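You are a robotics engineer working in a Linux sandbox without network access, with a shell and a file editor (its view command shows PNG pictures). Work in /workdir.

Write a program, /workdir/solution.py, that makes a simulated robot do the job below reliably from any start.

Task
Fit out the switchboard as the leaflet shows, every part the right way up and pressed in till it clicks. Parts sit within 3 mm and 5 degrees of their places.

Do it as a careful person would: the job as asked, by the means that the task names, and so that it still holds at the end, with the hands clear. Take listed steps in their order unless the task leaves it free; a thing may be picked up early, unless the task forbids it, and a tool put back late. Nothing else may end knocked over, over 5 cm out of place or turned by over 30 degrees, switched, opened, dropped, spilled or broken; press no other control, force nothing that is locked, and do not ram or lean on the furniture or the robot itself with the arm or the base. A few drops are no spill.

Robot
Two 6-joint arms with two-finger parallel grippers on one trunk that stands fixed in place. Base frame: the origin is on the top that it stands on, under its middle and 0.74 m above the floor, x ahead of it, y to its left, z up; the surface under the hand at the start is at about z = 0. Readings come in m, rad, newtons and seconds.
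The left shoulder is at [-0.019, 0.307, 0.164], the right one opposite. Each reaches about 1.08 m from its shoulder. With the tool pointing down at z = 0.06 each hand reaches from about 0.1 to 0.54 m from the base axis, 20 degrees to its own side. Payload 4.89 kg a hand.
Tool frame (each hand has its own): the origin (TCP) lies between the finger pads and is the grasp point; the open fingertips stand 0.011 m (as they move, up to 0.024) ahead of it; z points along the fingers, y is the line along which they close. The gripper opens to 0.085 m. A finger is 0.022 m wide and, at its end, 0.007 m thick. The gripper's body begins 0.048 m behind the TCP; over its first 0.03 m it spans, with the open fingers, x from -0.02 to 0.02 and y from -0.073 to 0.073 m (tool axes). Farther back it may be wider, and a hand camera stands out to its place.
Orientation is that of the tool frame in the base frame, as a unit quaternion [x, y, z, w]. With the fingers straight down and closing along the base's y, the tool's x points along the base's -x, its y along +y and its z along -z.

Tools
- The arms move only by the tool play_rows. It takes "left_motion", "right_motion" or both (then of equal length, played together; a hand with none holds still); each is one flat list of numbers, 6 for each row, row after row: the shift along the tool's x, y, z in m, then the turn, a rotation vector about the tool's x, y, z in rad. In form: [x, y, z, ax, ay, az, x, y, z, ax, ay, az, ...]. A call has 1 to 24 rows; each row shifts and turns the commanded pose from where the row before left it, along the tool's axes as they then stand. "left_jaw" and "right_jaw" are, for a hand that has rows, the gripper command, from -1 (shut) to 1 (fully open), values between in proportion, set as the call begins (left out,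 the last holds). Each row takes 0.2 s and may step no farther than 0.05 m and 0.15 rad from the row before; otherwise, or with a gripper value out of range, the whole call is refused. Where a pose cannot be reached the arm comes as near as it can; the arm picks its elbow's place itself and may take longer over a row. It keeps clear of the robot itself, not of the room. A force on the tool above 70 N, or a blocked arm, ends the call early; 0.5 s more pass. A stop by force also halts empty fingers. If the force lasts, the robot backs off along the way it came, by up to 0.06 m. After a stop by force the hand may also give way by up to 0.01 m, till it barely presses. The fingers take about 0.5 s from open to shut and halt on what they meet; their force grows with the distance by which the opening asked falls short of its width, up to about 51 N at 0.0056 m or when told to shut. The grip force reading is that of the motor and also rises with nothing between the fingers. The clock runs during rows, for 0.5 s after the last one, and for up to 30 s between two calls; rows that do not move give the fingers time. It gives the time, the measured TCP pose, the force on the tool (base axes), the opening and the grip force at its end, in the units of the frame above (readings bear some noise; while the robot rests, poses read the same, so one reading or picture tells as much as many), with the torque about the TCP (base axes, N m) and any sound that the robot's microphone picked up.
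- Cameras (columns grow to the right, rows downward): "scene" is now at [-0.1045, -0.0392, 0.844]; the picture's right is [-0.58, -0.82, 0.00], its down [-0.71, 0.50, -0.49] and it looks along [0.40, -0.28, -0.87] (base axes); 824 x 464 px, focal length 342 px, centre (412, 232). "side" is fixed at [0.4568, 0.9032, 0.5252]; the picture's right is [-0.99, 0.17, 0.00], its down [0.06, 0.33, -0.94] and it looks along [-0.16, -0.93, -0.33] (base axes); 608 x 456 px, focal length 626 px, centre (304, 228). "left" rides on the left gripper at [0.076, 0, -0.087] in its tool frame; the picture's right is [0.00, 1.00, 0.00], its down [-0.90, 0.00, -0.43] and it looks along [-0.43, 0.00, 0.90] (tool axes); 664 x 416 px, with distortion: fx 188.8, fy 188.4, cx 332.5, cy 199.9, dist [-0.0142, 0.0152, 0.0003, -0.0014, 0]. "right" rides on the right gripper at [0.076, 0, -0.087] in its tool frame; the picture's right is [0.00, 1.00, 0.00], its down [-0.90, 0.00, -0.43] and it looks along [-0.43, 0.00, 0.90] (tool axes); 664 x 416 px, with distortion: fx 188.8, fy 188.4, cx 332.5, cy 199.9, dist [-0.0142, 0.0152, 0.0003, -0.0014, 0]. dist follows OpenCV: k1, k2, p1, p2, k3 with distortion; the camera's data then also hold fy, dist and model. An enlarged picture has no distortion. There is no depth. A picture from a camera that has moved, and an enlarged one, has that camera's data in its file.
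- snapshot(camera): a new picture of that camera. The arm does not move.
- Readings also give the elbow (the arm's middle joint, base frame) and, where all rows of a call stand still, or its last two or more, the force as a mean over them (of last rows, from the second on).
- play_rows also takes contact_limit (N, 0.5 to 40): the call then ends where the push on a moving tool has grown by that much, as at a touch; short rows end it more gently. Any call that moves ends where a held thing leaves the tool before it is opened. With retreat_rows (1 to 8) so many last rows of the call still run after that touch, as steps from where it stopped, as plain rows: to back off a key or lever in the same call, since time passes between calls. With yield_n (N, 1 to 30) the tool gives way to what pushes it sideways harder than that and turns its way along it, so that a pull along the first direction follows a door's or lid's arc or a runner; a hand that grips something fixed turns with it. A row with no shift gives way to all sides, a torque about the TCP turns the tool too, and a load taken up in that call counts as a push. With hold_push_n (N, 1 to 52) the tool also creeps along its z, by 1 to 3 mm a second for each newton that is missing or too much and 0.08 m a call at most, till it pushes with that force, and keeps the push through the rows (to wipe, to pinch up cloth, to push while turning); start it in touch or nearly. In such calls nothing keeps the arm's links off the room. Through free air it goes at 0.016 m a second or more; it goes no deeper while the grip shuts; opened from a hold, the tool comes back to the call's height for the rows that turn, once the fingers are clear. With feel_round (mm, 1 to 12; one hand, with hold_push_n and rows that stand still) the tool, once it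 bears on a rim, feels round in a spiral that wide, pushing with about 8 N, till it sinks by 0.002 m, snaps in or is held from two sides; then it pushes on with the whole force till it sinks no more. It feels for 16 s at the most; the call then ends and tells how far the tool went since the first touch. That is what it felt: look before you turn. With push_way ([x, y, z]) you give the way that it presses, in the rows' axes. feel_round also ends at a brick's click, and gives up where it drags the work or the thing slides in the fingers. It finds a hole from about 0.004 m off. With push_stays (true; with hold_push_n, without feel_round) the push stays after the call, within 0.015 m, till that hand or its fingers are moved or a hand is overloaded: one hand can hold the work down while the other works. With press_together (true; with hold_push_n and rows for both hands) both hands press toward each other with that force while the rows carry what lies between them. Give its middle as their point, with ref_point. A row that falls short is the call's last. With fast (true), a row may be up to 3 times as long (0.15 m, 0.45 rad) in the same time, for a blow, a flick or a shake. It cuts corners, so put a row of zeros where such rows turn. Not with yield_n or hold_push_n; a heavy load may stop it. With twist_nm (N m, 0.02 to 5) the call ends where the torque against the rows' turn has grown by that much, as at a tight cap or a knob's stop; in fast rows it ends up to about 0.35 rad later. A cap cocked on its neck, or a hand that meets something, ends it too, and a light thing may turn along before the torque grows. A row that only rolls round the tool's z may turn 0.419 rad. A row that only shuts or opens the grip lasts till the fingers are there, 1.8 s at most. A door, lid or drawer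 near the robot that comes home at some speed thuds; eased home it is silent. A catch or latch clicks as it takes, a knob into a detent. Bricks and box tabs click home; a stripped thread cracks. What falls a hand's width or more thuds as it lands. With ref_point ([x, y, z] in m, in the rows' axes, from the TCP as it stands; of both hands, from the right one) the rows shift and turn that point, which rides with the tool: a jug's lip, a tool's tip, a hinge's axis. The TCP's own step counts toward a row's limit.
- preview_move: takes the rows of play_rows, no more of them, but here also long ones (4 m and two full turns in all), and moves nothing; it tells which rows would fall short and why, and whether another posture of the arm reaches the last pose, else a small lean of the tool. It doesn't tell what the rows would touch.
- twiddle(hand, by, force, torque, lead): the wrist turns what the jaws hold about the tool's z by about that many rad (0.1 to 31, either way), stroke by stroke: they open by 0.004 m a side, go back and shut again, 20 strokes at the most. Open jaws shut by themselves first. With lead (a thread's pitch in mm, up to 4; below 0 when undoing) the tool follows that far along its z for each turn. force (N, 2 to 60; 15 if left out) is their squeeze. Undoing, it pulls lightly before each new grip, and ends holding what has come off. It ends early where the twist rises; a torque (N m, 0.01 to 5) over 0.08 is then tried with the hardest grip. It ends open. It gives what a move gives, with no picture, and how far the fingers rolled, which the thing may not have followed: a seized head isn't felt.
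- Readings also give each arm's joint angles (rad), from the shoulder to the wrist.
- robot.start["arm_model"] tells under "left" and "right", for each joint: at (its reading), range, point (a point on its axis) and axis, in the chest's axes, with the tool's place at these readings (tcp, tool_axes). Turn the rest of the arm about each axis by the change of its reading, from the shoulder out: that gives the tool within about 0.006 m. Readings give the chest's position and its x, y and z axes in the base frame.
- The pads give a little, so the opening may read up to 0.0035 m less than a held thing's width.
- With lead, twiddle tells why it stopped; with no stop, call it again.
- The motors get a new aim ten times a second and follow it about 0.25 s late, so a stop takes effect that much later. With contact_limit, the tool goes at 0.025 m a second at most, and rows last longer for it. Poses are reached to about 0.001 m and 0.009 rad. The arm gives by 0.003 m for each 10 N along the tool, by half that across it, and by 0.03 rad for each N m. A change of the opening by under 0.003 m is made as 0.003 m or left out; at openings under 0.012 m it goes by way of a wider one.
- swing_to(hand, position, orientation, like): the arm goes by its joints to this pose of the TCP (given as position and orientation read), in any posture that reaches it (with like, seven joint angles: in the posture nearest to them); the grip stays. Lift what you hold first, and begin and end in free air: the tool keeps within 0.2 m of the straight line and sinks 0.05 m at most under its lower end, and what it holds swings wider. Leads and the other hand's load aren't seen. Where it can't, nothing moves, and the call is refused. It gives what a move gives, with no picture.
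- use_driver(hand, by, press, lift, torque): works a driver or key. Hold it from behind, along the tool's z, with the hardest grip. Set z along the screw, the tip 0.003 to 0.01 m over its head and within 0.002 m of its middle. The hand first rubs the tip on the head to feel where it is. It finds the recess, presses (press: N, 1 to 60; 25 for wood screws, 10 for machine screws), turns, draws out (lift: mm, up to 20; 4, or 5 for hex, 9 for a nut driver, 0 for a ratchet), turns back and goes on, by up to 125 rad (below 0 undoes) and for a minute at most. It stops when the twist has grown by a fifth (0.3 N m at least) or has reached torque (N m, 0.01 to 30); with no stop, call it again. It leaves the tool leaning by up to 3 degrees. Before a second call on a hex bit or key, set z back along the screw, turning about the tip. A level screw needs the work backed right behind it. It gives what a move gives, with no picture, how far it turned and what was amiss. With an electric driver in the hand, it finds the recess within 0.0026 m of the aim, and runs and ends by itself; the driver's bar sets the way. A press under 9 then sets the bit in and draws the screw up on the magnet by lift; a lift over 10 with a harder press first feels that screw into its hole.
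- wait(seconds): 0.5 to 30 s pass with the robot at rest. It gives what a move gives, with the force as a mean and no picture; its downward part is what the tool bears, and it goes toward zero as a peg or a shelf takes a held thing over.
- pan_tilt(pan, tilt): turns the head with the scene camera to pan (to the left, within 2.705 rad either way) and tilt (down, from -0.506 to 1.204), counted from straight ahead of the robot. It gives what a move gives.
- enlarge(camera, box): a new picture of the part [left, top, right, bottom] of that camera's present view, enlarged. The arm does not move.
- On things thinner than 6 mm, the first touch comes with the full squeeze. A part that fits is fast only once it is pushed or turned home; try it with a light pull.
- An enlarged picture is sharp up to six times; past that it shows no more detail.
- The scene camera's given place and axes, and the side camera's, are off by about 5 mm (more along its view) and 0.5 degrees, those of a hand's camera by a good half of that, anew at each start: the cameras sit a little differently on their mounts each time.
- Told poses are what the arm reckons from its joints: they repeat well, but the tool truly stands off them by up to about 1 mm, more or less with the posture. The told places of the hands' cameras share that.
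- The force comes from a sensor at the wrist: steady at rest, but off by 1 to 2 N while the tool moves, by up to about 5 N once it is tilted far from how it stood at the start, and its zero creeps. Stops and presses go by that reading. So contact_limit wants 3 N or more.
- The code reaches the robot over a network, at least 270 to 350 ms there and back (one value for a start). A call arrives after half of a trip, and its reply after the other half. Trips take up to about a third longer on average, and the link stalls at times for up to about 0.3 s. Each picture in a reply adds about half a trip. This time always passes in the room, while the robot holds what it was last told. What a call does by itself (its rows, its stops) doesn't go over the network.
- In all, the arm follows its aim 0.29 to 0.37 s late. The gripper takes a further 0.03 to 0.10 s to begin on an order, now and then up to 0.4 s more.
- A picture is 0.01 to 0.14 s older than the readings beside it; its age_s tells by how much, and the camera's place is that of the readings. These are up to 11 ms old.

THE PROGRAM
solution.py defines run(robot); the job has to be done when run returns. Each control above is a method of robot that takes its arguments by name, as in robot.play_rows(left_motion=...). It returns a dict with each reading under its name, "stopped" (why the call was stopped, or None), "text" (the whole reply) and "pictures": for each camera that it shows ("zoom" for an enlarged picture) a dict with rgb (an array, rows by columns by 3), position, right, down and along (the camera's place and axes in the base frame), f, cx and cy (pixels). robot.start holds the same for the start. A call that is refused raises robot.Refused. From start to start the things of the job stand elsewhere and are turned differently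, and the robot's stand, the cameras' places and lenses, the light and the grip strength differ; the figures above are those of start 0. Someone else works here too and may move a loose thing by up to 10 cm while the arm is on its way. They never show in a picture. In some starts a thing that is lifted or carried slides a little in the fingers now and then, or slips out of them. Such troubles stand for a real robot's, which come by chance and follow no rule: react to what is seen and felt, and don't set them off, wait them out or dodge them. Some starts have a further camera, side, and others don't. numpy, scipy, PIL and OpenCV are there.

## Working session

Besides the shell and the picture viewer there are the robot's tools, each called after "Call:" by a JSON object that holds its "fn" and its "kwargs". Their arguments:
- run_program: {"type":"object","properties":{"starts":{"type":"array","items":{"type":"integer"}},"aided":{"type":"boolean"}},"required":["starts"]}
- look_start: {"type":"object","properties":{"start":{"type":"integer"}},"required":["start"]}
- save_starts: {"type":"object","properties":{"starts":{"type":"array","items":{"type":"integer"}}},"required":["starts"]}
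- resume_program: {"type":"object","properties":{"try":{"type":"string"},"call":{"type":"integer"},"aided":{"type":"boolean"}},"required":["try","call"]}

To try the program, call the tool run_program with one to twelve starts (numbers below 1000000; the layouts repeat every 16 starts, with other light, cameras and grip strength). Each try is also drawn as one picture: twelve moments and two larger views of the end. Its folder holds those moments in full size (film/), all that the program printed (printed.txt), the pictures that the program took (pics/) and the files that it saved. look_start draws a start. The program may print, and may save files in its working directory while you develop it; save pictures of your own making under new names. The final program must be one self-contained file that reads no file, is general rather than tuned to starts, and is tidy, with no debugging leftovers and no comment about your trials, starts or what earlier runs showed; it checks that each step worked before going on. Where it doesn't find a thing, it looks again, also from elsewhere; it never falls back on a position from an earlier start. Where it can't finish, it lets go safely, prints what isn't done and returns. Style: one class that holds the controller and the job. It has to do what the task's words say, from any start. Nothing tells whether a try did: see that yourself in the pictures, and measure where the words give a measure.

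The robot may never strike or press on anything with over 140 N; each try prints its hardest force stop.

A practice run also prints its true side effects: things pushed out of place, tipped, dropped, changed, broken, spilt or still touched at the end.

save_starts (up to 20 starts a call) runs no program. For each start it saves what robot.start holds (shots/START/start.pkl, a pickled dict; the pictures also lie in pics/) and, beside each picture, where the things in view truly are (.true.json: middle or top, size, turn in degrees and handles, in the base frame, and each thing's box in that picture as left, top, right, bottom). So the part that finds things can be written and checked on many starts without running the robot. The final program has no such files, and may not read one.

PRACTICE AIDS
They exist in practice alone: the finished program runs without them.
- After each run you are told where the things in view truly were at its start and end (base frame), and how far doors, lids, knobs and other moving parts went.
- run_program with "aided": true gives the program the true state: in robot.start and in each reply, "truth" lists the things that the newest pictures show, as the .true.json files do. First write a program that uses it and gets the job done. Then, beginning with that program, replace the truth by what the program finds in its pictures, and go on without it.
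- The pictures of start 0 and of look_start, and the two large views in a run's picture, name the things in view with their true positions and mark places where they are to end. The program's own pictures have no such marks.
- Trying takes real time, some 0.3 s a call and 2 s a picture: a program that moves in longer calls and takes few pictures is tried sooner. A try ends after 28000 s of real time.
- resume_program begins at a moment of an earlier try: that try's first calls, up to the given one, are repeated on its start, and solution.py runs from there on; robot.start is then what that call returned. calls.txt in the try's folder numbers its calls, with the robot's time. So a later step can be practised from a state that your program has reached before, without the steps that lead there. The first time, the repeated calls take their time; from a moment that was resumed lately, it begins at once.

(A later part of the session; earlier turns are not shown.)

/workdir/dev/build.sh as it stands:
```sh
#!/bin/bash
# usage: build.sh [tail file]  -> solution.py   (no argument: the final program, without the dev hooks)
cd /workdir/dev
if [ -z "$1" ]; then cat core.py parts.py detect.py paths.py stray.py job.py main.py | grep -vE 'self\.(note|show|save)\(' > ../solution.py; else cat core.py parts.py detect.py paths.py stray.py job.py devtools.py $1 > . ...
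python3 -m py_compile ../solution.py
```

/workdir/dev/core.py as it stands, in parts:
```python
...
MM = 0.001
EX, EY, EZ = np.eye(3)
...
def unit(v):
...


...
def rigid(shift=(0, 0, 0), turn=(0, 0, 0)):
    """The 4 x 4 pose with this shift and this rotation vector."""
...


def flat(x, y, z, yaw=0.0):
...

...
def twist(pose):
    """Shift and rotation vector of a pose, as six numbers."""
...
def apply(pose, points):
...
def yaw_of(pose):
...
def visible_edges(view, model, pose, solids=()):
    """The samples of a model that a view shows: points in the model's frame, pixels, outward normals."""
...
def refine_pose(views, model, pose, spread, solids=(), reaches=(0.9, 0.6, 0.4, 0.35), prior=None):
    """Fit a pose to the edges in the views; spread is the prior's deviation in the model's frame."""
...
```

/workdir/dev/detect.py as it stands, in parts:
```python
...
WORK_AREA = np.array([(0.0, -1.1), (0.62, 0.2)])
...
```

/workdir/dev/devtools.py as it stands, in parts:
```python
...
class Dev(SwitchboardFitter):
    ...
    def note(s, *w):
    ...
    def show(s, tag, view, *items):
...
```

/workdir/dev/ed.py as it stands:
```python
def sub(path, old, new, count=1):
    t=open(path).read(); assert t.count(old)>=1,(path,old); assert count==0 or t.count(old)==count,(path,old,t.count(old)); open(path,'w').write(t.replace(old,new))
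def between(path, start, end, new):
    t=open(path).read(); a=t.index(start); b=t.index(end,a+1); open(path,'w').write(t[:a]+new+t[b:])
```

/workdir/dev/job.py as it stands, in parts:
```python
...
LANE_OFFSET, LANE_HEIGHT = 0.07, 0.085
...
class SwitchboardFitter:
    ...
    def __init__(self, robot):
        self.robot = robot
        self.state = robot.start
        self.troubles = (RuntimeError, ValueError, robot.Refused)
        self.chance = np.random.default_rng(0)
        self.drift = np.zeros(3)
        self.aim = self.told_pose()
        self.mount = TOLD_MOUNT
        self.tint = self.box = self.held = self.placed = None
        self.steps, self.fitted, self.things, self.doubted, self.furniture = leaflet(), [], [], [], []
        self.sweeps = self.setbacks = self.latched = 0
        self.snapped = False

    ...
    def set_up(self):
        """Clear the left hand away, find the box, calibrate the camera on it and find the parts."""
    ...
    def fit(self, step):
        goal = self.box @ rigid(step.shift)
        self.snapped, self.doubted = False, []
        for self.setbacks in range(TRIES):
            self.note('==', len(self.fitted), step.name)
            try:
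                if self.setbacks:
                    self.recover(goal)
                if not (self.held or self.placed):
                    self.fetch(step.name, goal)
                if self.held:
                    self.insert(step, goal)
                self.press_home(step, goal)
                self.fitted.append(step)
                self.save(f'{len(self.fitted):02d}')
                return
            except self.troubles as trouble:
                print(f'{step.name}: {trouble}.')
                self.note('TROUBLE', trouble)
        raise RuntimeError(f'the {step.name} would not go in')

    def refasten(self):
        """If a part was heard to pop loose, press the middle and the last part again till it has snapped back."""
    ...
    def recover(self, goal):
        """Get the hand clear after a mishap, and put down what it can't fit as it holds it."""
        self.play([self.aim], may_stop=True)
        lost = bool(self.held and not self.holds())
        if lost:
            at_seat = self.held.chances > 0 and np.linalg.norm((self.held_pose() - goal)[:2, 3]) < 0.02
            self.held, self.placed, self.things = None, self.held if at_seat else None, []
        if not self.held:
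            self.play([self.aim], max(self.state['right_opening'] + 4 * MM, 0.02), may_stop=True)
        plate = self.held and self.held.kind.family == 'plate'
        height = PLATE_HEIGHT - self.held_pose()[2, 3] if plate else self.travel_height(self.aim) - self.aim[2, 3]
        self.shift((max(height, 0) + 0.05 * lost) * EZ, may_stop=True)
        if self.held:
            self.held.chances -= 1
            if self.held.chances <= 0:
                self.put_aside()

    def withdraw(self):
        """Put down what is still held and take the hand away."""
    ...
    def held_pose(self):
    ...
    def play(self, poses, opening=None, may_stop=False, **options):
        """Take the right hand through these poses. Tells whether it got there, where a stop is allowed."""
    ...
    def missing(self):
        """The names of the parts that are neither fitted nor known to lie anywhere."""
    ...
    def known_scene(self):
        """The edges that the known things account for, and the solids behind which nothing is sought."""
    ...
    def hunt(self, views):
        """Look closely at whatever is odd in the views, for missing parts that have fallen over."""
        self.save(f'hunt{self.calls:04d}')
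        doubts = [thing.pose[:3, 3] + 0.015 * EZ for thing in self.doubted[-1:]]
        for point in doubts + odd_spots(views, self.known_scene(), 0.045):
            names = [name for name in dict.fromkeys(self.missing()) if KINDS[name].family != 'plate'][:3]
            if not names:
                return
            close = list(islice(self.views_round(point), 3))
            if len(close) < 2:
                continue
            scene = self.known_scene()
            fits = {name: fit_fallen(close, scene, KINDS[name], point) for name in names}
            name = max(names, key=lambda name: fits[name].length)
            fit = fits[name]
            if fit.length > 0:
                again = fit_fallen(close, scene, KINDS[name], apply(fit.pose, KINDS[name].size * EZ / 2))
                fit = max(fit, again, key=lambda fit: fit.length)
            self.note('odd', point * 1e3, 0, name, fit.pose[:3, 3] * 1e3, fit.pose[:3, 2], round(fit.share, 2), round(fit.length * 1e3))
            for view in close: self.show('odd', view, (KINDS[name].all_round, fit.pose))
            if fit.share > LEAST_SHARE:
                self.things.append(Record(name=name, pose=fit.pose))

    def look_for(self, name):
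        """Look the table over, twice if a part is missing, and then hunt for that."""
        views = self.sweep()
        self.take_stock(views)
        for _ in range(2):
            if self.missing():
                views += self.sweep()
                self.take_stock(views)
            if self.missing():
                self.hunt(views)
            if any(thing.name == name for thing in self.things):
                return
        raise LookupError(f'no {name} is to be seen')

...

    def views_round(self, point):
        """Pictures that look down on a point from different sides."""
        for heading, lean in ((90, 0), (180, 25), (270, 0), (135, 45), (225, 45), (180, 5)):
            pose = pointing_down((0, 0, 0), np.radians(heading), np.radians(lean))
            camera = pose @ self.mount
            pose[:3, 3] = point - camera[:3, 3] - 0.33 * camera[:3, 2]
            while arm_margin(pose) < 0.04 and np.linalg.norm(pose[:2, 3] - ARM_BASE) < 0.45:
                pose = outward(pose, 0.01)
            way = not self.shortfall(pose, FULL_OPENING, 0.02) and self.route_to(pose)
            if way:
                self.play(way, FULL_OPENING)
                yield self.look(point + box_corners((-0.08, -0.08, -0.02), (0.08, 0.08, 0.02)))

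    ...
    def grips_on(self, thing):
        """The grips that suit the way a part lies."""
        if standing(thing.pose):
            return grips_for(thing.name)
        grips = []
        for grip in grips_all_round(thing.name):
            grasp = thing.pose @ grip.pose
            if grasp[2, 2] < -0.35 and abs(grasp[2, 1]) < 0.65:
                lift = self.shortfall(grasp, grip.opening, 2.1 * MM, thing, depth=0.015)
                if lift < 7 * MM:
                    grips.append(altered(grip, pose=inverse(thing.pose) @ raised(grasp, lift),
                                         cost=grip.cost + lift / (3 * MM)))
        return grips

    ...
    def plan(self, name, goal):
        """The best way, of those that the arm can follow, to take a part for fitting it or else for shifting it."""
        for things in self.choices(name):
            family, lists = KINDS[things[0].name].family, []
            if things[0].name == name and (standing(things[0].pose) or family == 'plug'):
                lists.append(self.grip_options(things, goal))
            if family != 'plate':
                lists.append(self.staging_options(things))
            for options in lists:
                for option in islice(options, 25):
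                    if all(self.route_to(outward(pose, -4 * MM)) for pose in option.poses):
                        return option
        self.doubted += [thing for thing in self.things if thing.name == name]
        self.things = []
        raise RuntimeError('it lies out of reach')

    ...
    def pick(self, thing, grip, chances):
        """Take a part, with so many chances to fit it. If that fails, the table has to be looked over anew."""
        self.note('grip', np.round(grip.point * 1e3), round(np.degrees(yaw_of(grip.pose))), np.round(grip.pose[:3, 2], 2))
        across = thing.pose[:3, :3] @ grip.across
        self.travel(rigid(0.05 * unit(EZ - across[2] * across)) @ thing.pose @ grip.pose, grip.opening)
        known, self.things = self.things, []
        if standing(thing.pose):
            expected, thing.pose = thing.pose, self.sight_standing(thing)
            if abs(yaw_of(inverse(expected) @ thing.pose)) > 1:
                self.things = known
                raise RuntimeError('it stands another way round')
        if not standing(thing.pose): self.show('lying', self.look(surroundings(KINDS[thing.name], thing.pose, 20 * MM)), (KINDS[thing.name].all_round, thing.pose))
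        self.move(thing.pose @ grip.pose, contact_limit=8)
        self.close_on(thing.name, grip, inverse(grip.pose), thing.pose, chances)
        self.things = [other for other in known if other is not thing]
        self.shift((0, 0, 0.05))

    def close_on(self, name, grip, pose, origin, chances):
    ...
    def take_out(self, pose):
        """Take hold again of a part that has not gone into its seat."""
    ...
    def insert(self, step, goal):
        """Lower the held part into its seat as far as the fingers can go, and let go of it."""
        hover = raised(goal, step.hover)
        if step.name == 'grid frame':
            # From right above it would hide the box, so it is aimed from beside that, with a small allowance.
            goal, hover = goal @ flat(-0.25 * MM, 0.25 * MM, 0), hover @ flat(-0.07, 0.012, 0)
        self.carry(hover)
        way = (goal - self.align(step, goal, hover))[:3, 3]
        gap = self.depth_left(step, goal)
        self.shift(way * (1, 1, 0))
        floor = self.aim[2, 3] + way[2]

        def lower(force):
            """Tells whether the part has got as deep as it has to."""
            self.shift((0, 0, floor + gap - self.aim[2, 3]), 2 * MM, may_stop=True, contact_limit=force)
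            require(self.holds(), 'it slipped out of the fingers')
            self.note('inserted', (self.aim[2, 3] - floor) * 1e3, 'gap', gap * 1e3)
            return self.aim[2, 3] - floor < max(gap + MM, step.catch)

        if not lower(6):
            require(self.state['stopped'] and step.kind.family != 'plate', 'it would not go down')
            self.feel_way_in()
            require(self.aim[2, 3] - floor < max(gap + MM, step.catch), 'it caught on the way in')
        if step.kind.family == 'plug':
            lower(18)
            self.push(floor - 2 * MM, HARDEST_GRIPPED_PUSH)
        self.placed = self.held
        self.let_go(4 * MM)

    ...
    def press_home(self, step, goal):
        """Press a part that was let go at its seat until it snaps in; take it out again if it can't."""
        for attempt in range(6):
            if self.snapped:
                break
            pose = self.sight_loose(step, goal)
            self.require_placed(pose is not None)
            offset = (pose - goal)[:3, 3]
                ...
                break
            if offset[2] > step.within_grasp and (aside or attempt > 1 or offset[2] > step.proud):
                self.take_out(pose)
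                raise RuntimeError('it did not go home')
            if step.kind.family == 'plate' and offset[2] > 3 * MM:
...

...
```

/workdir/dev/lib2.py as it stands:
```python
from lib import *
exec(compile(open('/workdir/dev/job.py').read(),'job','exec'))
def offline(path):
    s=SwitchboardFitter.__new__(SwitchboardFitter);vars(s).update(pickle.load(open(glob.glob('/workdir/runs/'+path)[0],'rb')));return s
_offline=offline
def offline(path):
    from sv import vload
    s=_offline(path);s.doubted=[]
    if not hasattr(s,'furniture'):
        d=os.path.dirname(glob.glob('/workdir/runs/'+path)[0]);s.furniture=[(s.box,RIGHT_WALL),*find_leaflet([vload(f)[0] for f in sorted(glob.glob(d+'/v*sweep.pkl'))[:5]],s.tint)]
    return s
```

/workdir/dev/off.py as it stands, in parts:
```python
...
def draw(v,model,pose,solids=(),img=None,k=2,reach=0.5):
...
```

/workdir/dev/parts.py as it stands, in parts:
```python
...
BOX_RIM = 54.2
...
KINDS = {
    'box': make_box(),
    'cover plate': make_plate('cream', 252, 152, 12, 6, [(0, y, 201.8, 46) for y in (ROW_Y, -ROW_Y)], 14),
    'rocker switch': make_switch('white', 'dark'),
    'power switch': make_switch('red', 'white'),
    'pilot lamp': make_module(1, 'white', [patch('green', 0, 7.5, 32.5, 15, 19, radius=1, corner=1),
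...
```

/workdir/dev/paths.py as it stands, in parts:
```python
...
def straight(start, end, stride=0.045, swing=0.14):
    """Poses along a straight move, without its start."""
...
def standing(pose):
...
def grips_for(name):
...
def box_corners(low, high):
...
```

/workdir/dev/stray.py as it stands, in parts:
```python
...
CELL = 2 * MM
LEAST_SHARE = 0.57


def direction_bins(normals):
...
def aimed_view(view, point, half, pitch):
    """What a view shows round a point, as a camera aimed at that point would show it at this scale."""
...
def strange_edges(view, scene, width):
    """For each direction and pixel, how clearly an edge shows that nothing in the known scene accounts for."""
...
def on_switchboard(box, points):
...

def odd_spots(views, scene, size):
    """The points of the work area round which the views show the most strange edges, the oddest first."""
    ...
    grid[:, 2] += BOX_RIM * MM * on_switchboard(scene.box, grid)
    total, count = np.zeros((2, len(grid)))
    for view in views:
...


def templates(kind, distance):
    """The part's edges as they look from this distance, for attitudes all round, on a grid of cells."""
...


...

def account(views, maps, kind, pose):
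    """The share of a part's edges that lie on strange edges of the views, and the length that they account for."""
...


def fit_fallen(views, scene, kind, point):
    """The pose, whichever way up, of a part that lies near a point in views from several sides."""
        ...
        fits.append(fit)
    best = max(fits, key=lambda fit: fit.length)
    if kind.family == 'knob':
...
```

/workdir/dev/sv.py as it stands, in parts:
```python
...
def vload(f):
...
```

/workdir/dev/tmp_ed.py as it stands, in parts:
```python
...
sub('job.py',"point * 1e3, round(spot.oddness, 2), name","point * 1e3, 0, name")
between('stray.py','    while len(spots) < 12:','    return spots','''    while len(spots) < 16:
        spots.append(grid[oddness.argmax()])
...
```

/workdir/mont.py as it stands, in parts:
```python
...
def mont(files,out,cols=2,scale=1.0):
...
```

```bash
cd /workdir/dev && awk '/== 15 cover/{on=1} on && /found cover|pick|TROUBLE|held|TEXT/' ../runs/038_start64/log.txt | cut -c1-150 | head -44; echo; cat ../runs/03[38]_*/log.txt | grep -E "found (cover|grid)" | awk '{print $4, $NF}' | sort -k1,1 -k2,2n | awk '{a[$1]=a[$1]" "$2} END{for(k in a) print k, a[k]}' | cut -c1-700; cat sv.py; cat d1.py | head -40
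```

```text
[525 818] pick cover plate [ 0.19 -0.4  -0.58 -0.    0.    0.78] 0.82 [1.26]
[529 824] held [-0.66  0.17  0.25 -4.83 10.68 -0.95] 0.8 244
[532 828] held [-0.67  0.14  0.3  -4.1  11.08 -1.39] 0.92 245
[534 834] play 7 {'contact_limit': 6} miss [175.39  -0.12  26.71   1.7    5.     2.  ] F [-0.6, -0.4, 0.0] open 0.0 stopped in row 3 (right hand): the
[534 834] TEXT stopped in row 3 (right hand): the held thing left the tool; the commanded pose is now the measured one | 
[534 834] TROUBLE the hand was stopped
[549 850] found cover plate [ 342.2  -581.19    0.11] -96 0.21
[564 870] found cover plate [ 342.2  -581.19    0.11] -96 0.21
[569 882] pick cover plate [ 0.52  1.47 -1.84 -0.   -0.   -7.54] 0.26 [0.47]
[569 882] TROUBLE it no longer lies where it was seen
[584 898] found cover plate [ 344.03 -582.08    0.09] -98 0.22
[599 919] found cover plate [ 344.03 -582.08    0.09] -98 0.22
[604 931] pick cover plate [ 0.77 -2.31 -1.69  0.    0.   38.65] 0.26 [0.46]
[604 931] TROUBLE it no longer lies where it was seen
[619 948] found cover plate [ 345.51 -581.34    0.04] -98 0.21
[634 968] found cover plate [ 345.51 -581.34    0.04] -98 0.21
[639 978] pick cover plate [ 1.29 -1.34  1.33  0.   -0.   -6.22] 0.22 [0.22]
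[639 978] TROUBLE it no longer lies where it was seen
[655 998] found cover plate [ 342.12 -581.5    -0.07] -96 0.22
[670 1019] found cover plate [ 342.12 -581.5    -0.07] -96 0.22
[675 1032] pick cover plate [ 0.24 -1.11  0.08 -0.   -0.    0.54] 0.33 [0.57]
[675 1032] TROUBLE it no longer lies where it was seen
[690 1047] found cover plate [ 343.81 -583.7     0.11] -98 0.21
[705 1068] found cover plate [ 343.81 -583.7     0.11] -98 0.21
[710 1078] pick cover plate [-1.54 -0.71  2.14  0.    0.    5.97] 0.28 [0.28]
[710 1078] TROUBLE it no longer lies where it was seen
[726 1099] found cover plate [ 344.19 -583.87    0.08] -98 0.24
[731 1106] pick cover plate [-0.62 -2.83 -2.49  0.   -0.   42.03] 0.28 [0.48]
[731 1106] TROUBLE it no longer lies where it was seen
[761 1147] found cover plate [ 334.31 -581.67   -0.04] -94 0.21
[766 1156] pick cover plate [ -0.22   8.2   -0.41  -0.    -0.   -30.07] 0.31 [0.51]
[766 1156] TROUBLE it no longer lies where it was seen
[796 1196] found cover plate [ 344.14 -580.76    0.4 ] -98 0.22
[801 1205] pick cover plate [ 1.3  -2.97 -0.46 -0.   -0.   24.88] 0.34 [0.57]
[801 1205] TROUBLE it no longer lies where it was seen
[831 1247] found cover plate [ 345.1  -581.98    0.19] -98 0.23
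[837 1260] pick cover plate [ 1.4  -1.66  1.44 -0.    0.    8.89] 0.28 [0.28]
[837 1260] TROUBLE it no longer lies where it was seen
[867 1299] found cover plate [ 344.63 -583.7     0.06] -99 0.26
[872 1308] pick cover plate [-1.82 -3.42  0.13 -0.   -0.   37.47] 0.38 [0.61]
[880 1318] held [  0.2    0.27  -0.4  -11.48 -20.56   7.39] 0.31 510
[880 1318] TROUBLE it is not seen to lie well in the fingers
[889 1328] held [  4.08  -1.75  -3.54 -21.52  53.07   2.23] 0.35 584
[889 1328] TROUBLE it is not seen to lie well in the fingers

grid  0.27 0.27 0.27 0.27 0.27 0.28 0.28 0.28 0.29 0.29 0.29 0.29 0.29 0.29 0.3 0.3 0.3 0.3 0.3 0.3 0.3 0.3 0.3 0.31 0.31 0.31 0.31 0.31 0.32 0.34
cover  0.21 0.21 0.21 0.21 0.21 0.21 0.21 0.22 0.22 0.22 0.22 0.22 0.23 0.24 0.26 0.61 0.61 0.61 0.62 0.63 0.63 0.63 0.64 0.64 0.64 0.65 0.65 0.65 0.65 0.65 0.65 0.66 0.66 0.66 0.66 0.67 0.68 0.68 0.69 0.7 0.71 0.71 0.71 0.71 0.72 0.72 0.72 0.72 0.73 0.73 0.73 0.73 0.73 0.74 0.74 0.74 0.74 0.75 0.75 0.75 0.75 0.75 0.75 0.75 0.75 0.75 0.76 0.76 0.76 0.76 0.76 0.77
# show saved views: sv.py rundir cols scale pattern...
from lib import *
def kind(k):
    k=Record(**k)
    if k.edges.shape[1]==14: k.edges=np.c_[k.edges,np.zeros(len(k.edges))]
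    return k
def render(f,over=True):
    raw,items=pickle.load(open(f,'rb'));v=Record(**raw);v.raw=cv2.imdecode(v.image,1);v.image=v.raw.astype(np.float32)
    img=np.clip((v.raw/max(np.percentile(v.raw,99.5),80))**0.75*255,0,255).astype(np.uint8)
    items=[(kind(k),p) for k,p in items]
    if over:
      for k,p in items: img=draw(v,k,p,[(q,o.inner) for o,q in items if o is not k],img=img,k=1)
    cv2.putText(img,os.path.basename(f)[:-4],(4,14),0,.5,(255,255,0))
    return img
def vload(f):
    raw,items=pickle.load(open(f,'rb'));v=Record(**raw);v.raw=cv2.imdecode(v.image,1);v.image=v.raw.astype(np.float32)
    return v,[(kind(k),p) for k,p in items]
if __name__=='__main__':
    d=glob.glob(f'/workdir/runs/{sys.argv[1]}*')[0]
    fs=[f for p in sys.argv[4:] for f in sorted(glob.glob(f'{d}/v*{p}*.pkl'))]
    mont([render(f,not os.environ.get('RAW')) for f in fs],'/workdir/tmp/a.png',int(sys.argv[2]),float(sys.argv[3]));print(len(fs))
def run(robot):
    s = Dev(robot); s.set_up()
    rng = np.random.default_rng(int(abs(s.mount[0, 3]) * 1e8))
    for step in s.steps[:rng.integers(2, 7)]: s.fit(step)
    by = s.box[1, 3]
    left = s.steps[len(s.fitted):]
    mods = [st for st in left if st.kind.family == 'module']; rng.shuffle(mods)
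    rest = [st for st in left if st.kind.family in ('knob', 'plug')]; rng.shuffle(rest)
    order = mods[:5] + rest[:3]; rng.shuffle(order)
    spots = [(0.27, by + 0.07), (0.27, by - 0.07), (0.33, by + 0.2), (0.3, by + 0.33), (0.38, by + 0.45), (0.44, by + 0.33), (0.33, by - 0.28), (0.45, by - 0.38)]
    for k, (step, xy) in enumerate(zip(order, spots)):
        try:
            s.fetch(step.name, s.box @ rigid(step.shift))
            lean = rng.uniform(0, 0.25) if k < 2 else rng.uniform(0.3, 1.2)
            tool = pointing_down((*xy, 0.13), np.pi + rng.uniform(-0.9, 0.9), lean)
            s.travel(tool); at = s.held_pose()[:3, 3]
            s.play([s.aim], FULL_OPENING, may_stop=True); s.held = None
            s.shift((0, 0, 0.04), may_stop=True)
            point = np.r_[at[:2], 0.02]; views = []
            for pose in s.stands_round(point):
                s.travel(pose, FULL_OPENING)
                v = s.look(point + box_corners((-0.11, -0.11, 0), (0.11, 0.11, 0))); s.show(f'drop{k}', v); views.append(v)
            pickle.dump((step.name, point, dump_state(s), getattr(s, 'truth', None)), open(f'drop{k}.pkl', 'wb'))
        except (RuntimeError, LookupError, robot.Refused) as e:
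            s.note('TROUBLE', e); s.held = None; s.play([s.aim], FULL_OPENING, may_stop=True); s.shift((0, 0, 0.05), may_stop=True)
```

```bash
cd /workdir/dev && ls ../runs/038_start64 | grep -E "v05[3-7]" ; python3 sv.py 038_start64 2 1 'v054*sweep' 'v056[0-9]*pick'
```

```text
v0532_092_held.pkl
v0540_093_sweep.pkl
v0543_094_sweep.pkl
v0546_095_sweep.pkl
v0549_096_sweep.pkl
v0552_097_sweep.pkl
v0555_098_sweep.pkl
v0558_099_sweep.pkl
v0561_100_sweep.pkl
v0564_101_sweep.pkl
v0569_102_pick.pkl
v0575_103_sweep.pkl
v0578_104_sweep.pklTraceback (most recent call last):
  File "/workdir/dev/sv.py", line 21, in <module>
    mont([render(f,not os.environ.get('RAW')) for f in fs],'/workdir/tmp/a.png',int(sys.argv[2]),float(sys.argv[3]));print(len(fs))
    ~~~~^^^^^^^^^^^^^^^^^^^^^^^^^^^^^^^^^^^^^^^^^^^^^^^^^^^^^^^^^^^^^^^^^^^^^^^^^^^^^^^^^^^^^^^^^^^^^^^^^^^^^^^^^^^^
  File "/workdir/mont.py", line 6, in mont
    w=max(i.width for i in ims);h=max(i.height for i in ims)
ValueError: max() iterable argument is empty
```

View /workdir/tmp/a.png

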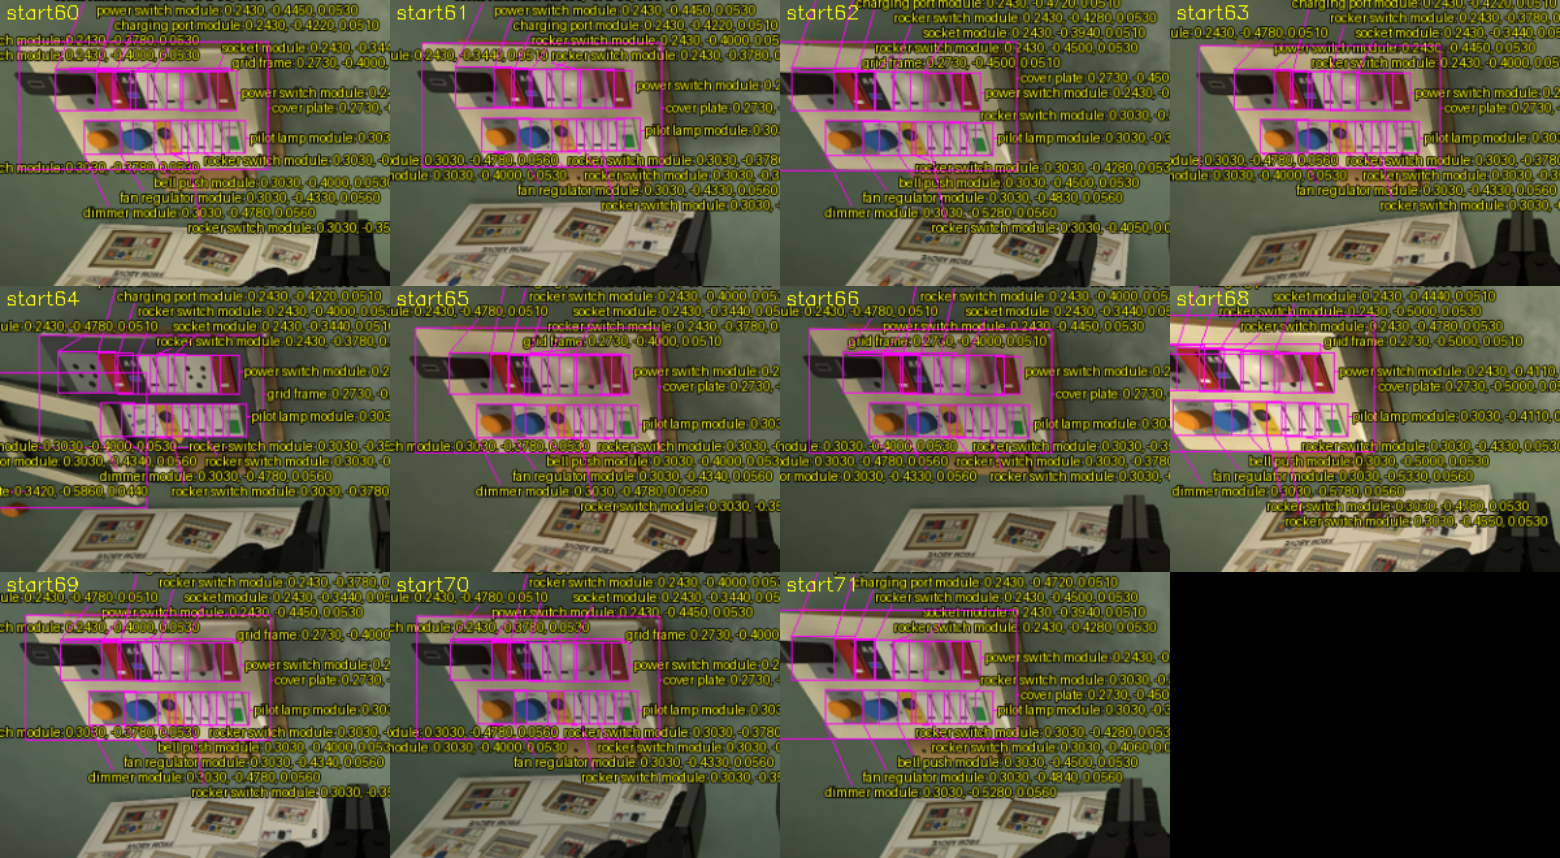

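```bash
cd /workdir/dev && python3 sv.py 038_start64 2 0.9 0540_ 0543_ 0546_ 0555_ 0558_ 0569_
```

```text
6
```

View /workdir/tmp/a.png

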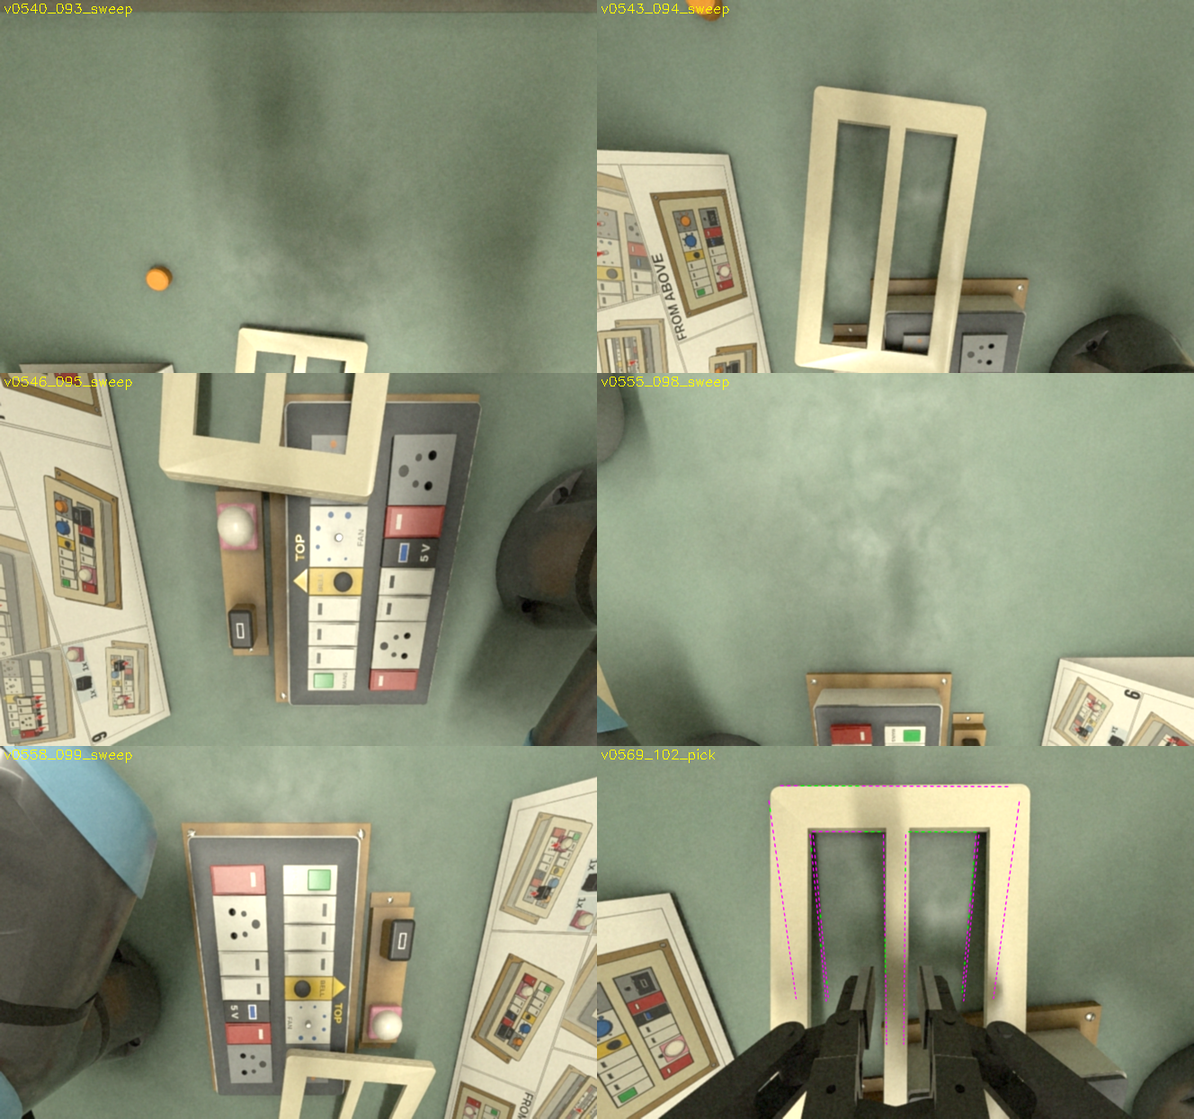

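```bash
cd /workdir/dev && cp stray.py stray_038.py && cp job.py job_038.py && python3 - <<'E'
from ed import *
between('stray.py','def templates(kind, distance):','def account(','''def templates(kind, distance, cell):
    """The part's edges as they look from this distance, for attitudes all round, on a grid of cells."""
    count, middle = {'knob': 20, 'plate': 600}.get(kind.family, 240), kind.size * EZ / 2
    heights, spins = 1 - (2 * np.arange(count) + 1) / count, 2.39996 * np.arange(count)
    camera = Record(pose=np.eye(4), f=distance / cell, centre=np.array([50, 50]), solids=[], image=np.empty((100, 100)))
    rolls = np.array([flat(0, 0, 0, roll) for roll in np.radians(np.arange(0, 360, 12))])
    for height, spin in zip(heights, spins):
        pose = rigid((0, 0, distance), (0, np.arccos(height), 0)) @ rigid(-middle, (0, 0, spin))
        seen = visible_edges(camera, kind.all_round, pose)
        pixels, normals = (vectors @ rolls[:, :2, :2].transpose(0, 2, 1)
                           for vectors in (seen.pixels - camera.centre, seen.normal))
        yield Record(poses=rolls @ pose, cells=np.rint(pixels).astype(int), bins=direction_bins(normals),
                     weights=(np.linalg.norm(seen.stride, axis=1) * np.sqrt(seen.trust)).astype(np.float32))


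def scan(view, edges, kind, cell, like):
    """Poses near the middle of an aimed view in which a part would account for its strange edges, the best first."""
    cells = np.array([cv2.dilate(layer, np.ones((7, 7)))[::4, ::4] for layer in edges]) - 0.35
    steps, middle = 11, len(cells[0]) // 2
    windows = np.lib.stride_tricks.sliding_window_view(cells, (2 * steps + 1,) * 2, (1, 2))
    windows = np.ascontiguousarray(windows).reshape(*windows.shape[:3], -1)
    found = []
    for template in templates(kind, view.f * cell / 4, cell):
        rolls = np.arange(len(template.poses))
        if like is not None:
            rolls = rolls[((view.pose @ template.poses) * like)[:, :3, :3].sum((1, 2)) > 1 + 2 * np.cos(GREATEST_TIP)]
        if len(rolls) and len(template.weights):
            columns, rows = np.clip(template.cells[rolls] + middle - steps, 0, len(windows[0]) - 1).transpose(2, 0, 1)
            scores = template.weights @ windows[template.bins[rolls], rows, columns]
            roll, place = np.unravel_index(scores.argmax(), scores.shape)
            shift = (np.array(divmod(place, 2 * steps + 1))[::-1] - steps) * cell
            found.append((scores.max(), view.pose @ rigid((*shift, 0)) @ template.poses[rolls[roll]]))
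    return [pose for _, pose in sorted(found, key=lambda pair: -pair[0])]


''')
between('stray.py','def fit_fallen(','    best = max(fits','''def fit_fallen(views, scene, kind, point, like=None):
    """The pose of a part that lies near a point in views from several sides: any way up, or much like a pose."""
    scale = 3.5 if kind.family == 'plate' else 1
    views = [aimed_view(view, point, 0.06 * scale, CELL * scale / 4) for view in views]
    maps = [strange_edges(view, scene, 5) for view in views]
    loose = [np.array([cv2.dilate(layer, np.ones((7, 7))) for layer in edges]) for edges in maps]
    starts = []
    for view, edges in zip(views, maps):
        for pose in scan(view, edges, kind, CELL * scale, like)[:20]:
            ray = unit(apply(pose, kind.size * EZ / 2) - view.pose[:3, 3])
            along = [rigid(depth * ray) @ pose for depth in np.arange(-0.03, 0.031, 0.005)]
            rated = [(account(views, loose, kind, pose)[1], pose) for pose in along]
            starts.append(max(rated, key=lambda pair: pair[0]))
    fits = []
    for _, pose in sorted(starts, key=lambda pair: -pair[0])[:16]:
        fit = refine_pose(views, kind.all_round, pose, [5 * MM * scale] * 3 + [0.2] * 3,
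                          reaches=scale * np.array([3, 3, 2, 1.5, 1, 0.8]))
        fit.share, fit.length = account(views, maps, kind, fit.pose)
        fits.append(fit)
''')
sub('stray.py',"LEAST_SHARE = 0.57\n","LEAST_SHARE = 0.57\nGREATEST_TIP = np.radians(45)\n")
E
cat > s15.py <<'E'
from lib2 import *
from sv import vload
s=offline('038_start64/state_15.pkl')
s.things=[t for t in s.things if t.name!='cover plate']
d='/workdir/runs/038_start64/'
L=lambda p:vload(glob.glob(d+'v'+p+'_*')[0])[0]
kind=KINDS['cover plate'];ims=[]
for names in (('0543','0561'),('0543','0561','0546'),):
    views=[L(p) for p in names]
    t=time.time();like=flat(0.343,-0.575,0.085,-np.pi/2)
    fit=fit_fallen(views,s.known_scene(),kind,np.r_[like[:2,3],0.04],like)
    print(time.time()-t,apply(fit.pose,kind.size*EZ/2)*1e3,np.degrees(twist(fit.pose)[3:]),fit.share,fit.length,fit.support)
    f2=refine_pose(views,kind,fit.pose,[3*MM]*3+[0.03]*3,reaches=(2,1.5,1,0.8))
    print(apply(f2.pose,kind.size*EZ/2)*1e3,np.degrees(twist(f2.pose)[3:]),f2.support)
for v in views: ims.append(draw(v,kind,f2.pose,[],k=1))
mont(ims,'/workdir/tmp/a.png',2,0.9)
E
python3 s15.py
```

```text
3.580920696258545 [ 341.88 -584.75   44.44] [ 12.43  14.37 -96.31] 0.8363154020342661 1.958884003483456 0.8918128654970761
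[ 341.79 -584.99   44.59] [ 12.46  14.54 -96.27] 0.8201005025125628
6.451599836349487 [ 341.83 -584.76   44.52] [ 12.49  14.33 -96.23] 0.7258884904431713 2.09916806874176 0.7609529004524301
[ 341.78 -584.9    44.45] [ 12.39  14.37 -96.27] 0.7593848937132519
```

```bash
cd /workdir/dev && python3 - <<'E'
from ed import *
J='job.py'
sub(J,"""            at_seat = self.held.chances > 0 and np.linalg.norm((self.held_pose() - goal)[:2, 3]) < 0.02
""","""            at_seat = self.held.chances > 0 and np.linalg.norm((self.held_pose() - goal)[:2, 3]) < 0.02
            self.doubted.append(Record(name=self.held.name, pose=self.held_pose()))
""")
sub(J,"""        doubts = [thing.pose[:3, 3] + 0.015 * EZ for thing in self.doubted[-1:]]
        for point in doubts + odd_spots(views, self.known_scene(), 0.045):""",
"""        doubts = [over_ground(self.box, thing.pose[:2, 3]) for thing in self.doubted[-1:]]
        for point in doubts + odd_spots(views, self.known_scene(), 0.045):""")
sub(J,"close = list(islice(self.views_round(point), 3))","close = list(islice(self.views_round(point, 0.08), 3))")
sub(J,'''    def look_for(self, name):
''','''    def hunt_plate(self, name):
        """Measure a plate from several sides, for it may lean on something: where it seems to lie, or was lost."""
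        seen = [thing for thing in self.things if thing.name == name]
        self.things = [thing for thing in self.things if thing.name != name]
        for near in seen + [thing for thing in self.doubted if thing.name == name][-1:]:
            point = np.r_[near.pose[:2, 3], 0.035]
            close = list(islice(self.views_round(point, 0.17), 3))
            fit = fit_fallen(close, self.known_scene(), KINDS[name], point, near.pose)
            self.note('leaning', point * 1e3, len(close), fit.pose[:3, 3] * 1e3, fit.pose[:3, 2], round(fit.share, 2), round(fit.length * 1e3))
            for view in close: self.show('odd', view, (KINDS[name].all_round, fit.pose))
            if fit.share > LEAST_SHARE:
                level = flat(*fit.pose[:2, 3], 0, yaw_of(fit.pose))
                seen = [Record(name=name, pose=fit.pose if fit.pose[2, 3] > 2 * MM else level)]
                break
        self.things += seen

    def look_for(self, name):
''')
sub(J,"""            if self.missing():
                self.hunt(views)
""","""            if KINDS[name].family == 'plate':
                self.hunt_plate(name)
            elif self.missing():
                self.hunt(views)
""")
sub(J,'''    def views_round(self, point):
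        """Pictures that look down on a point from different sides."""''','''    def views_round(self, point, reach):
        """Pictures that look down on a point, and this far round it, from different sides."""''')
sub(J,"box_corners((-0.08, -0.08, -0.02), (0.08, 0.08, 0.02))","box_corners((-reach, -reach, -0.02), (reach, reach, 0.02))")
sub(J,"""        if standing(thing.pose):
            return grips_for(thing.name)""","""        if standing(thing.pose) or KINDS[thing.name].family == 'plate':
            return grips_for(thing.name)""")
sub(J,"(standing(things[0].pose) or family == 'plug')","(standing(things[0].pose) or family in ('plug', 'plate'))")
sub(J,"""        self.things = [other for other in known if other is not thing]
        self.shift((0, 0, 0.05))""","""        self.things = [other for other in known if other is not thing]
        room = LANE_HEIGHT - thing.pose[2, 3] if self.held.kind.family == 'plate' else 1
        self.shift((0, 0, np.clip(room, 0.012, 0.05)))""")
# allowance instead of the fixed bias
sub(J,"""            # From right above it would hide the box, so it is aimed from beside that, with a small allowance.
            goal, hover = goal @ flat(-0.25 * MM, 0.25 * MM, 0), hover @ flat(-0.07, 0.012, 0)
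""","""            # From right above it would hide the box, so it is aimed from beside that.
            hover = hover @ flat(-0.07, 0.012, 0)
""")
sub(J,"self.shift(way * (1, 1, 0))\n        floor","self.shift((way + self.allowance) * (1, 1, 0))\n        floor")
sub(J,"self.snapped, self.doubted = False, []","self.snapped, self.doubted, self.allowance = False, [], np.zeros(3)")
sub(J,"        self.drift = np.zeros(3)\n","        self.drift, self.allowance = np.zeros((2, 3))\n")
sub(J,"""                self.take_out(pose)
                raise""","""                if step.kind.family == 'plate' and not aside:
                    self.allowance = self.allowance - offset / 2
                self.take_out(pose)
                raise""")
between('stray.py','def odd_spots(','    total, count =','''def over_ground(box, places):
    """Points at which small parts would have their middles at these places, on the table or on the switchboard."""
    points = np.concatenate([places, np.full_like(places[..., :1], 0.015)], -1)
    points[..., 2] += BOX_RIM * MM * on_switchboard(box, points)
    return points


def odd_spots(views, scene, size):
    """The points of the work area round which the views show the most strange edges, the oddest first."""
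    places = np.dstack(np.meshgrid(*[np.arange(*bounds, 5 * MM) for bounds in WORK_AREA.T]))
    grid = over_ground(scene.box, places.reshape(-1, 2))
''')
E
cat > d3.py <<'E'
class PlateDropper(Dev):
    """Dev only: lets go of the plates on their way, to exercise the recovery."""
    todo = 0
    def move(s, target, **options):
        plate = s.held and s.held.kind.family == 'plate' and s.held.chances > 0
        far = np.linalg.norm((target - s.aim)[:2, 3])
        if s.todo and plate and options.get('contact_limit') == 6 and far > 0.04 and s.rng.random() < 0.75:
            s.todo -= 1
            way = straight(s.aim, target, 0.01)
            k = int(s.rng.integers(len(way) // 4, len(way) - 1))
            super().move(way[k], **options)
            s.note('DROP', s.held.name, s.held_pose()[:3, 3] * 1e3)
            s.play([s.aim], s.held.grip.width + 0.012, may_stop=True); s.shift((0, 0, 0.012), may_stop=True); s.play([s.aim], 0, may_stop=True)
            s.held.pose = rigid((0, 0, 0.012)) @ s.held.pose
            raise RuntimeError('dropped on purpose')
        return super().move(target, **options)
def run(robot):
    s = PlateDropper(robot); s.set_up(); s.rng = np.random.default_rng(int(abs(s.mount[0, 3]) * 1e8))
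    try:
        for index, step in enumerate(s.steps):
            s.todo = 2 * (step.kind.family == 'plate')
            s.fit(step); s.refasten()
    except (RuntimeError, LookupError, robot.Refused) as e:
        s.note('GIVING UP', e); print('GIVING UP', e)
    s.withdraw(); s.note('cpu', time.process_time(), 'fitted', len(s.fitted)); print('fitted', len(s.fitted))
E
./build.sh d3.py; python3 - <<'E'
import sys; sys.path.insert(0,'/workdir/dev')
from lib2 import *
box=flat(0.273,-0.4,0,-np.pi/2)
print(over_ground(box,np.array([0.27,-0.4])),over_ground(box,np.array([[0.27,-0.4],[0.1,0]])))
E
```

```text
[ 0.27 -0.4   0.07] [[ 0.27 -0.4   0.07]
 [ 0.1   0.    0.01]]
```

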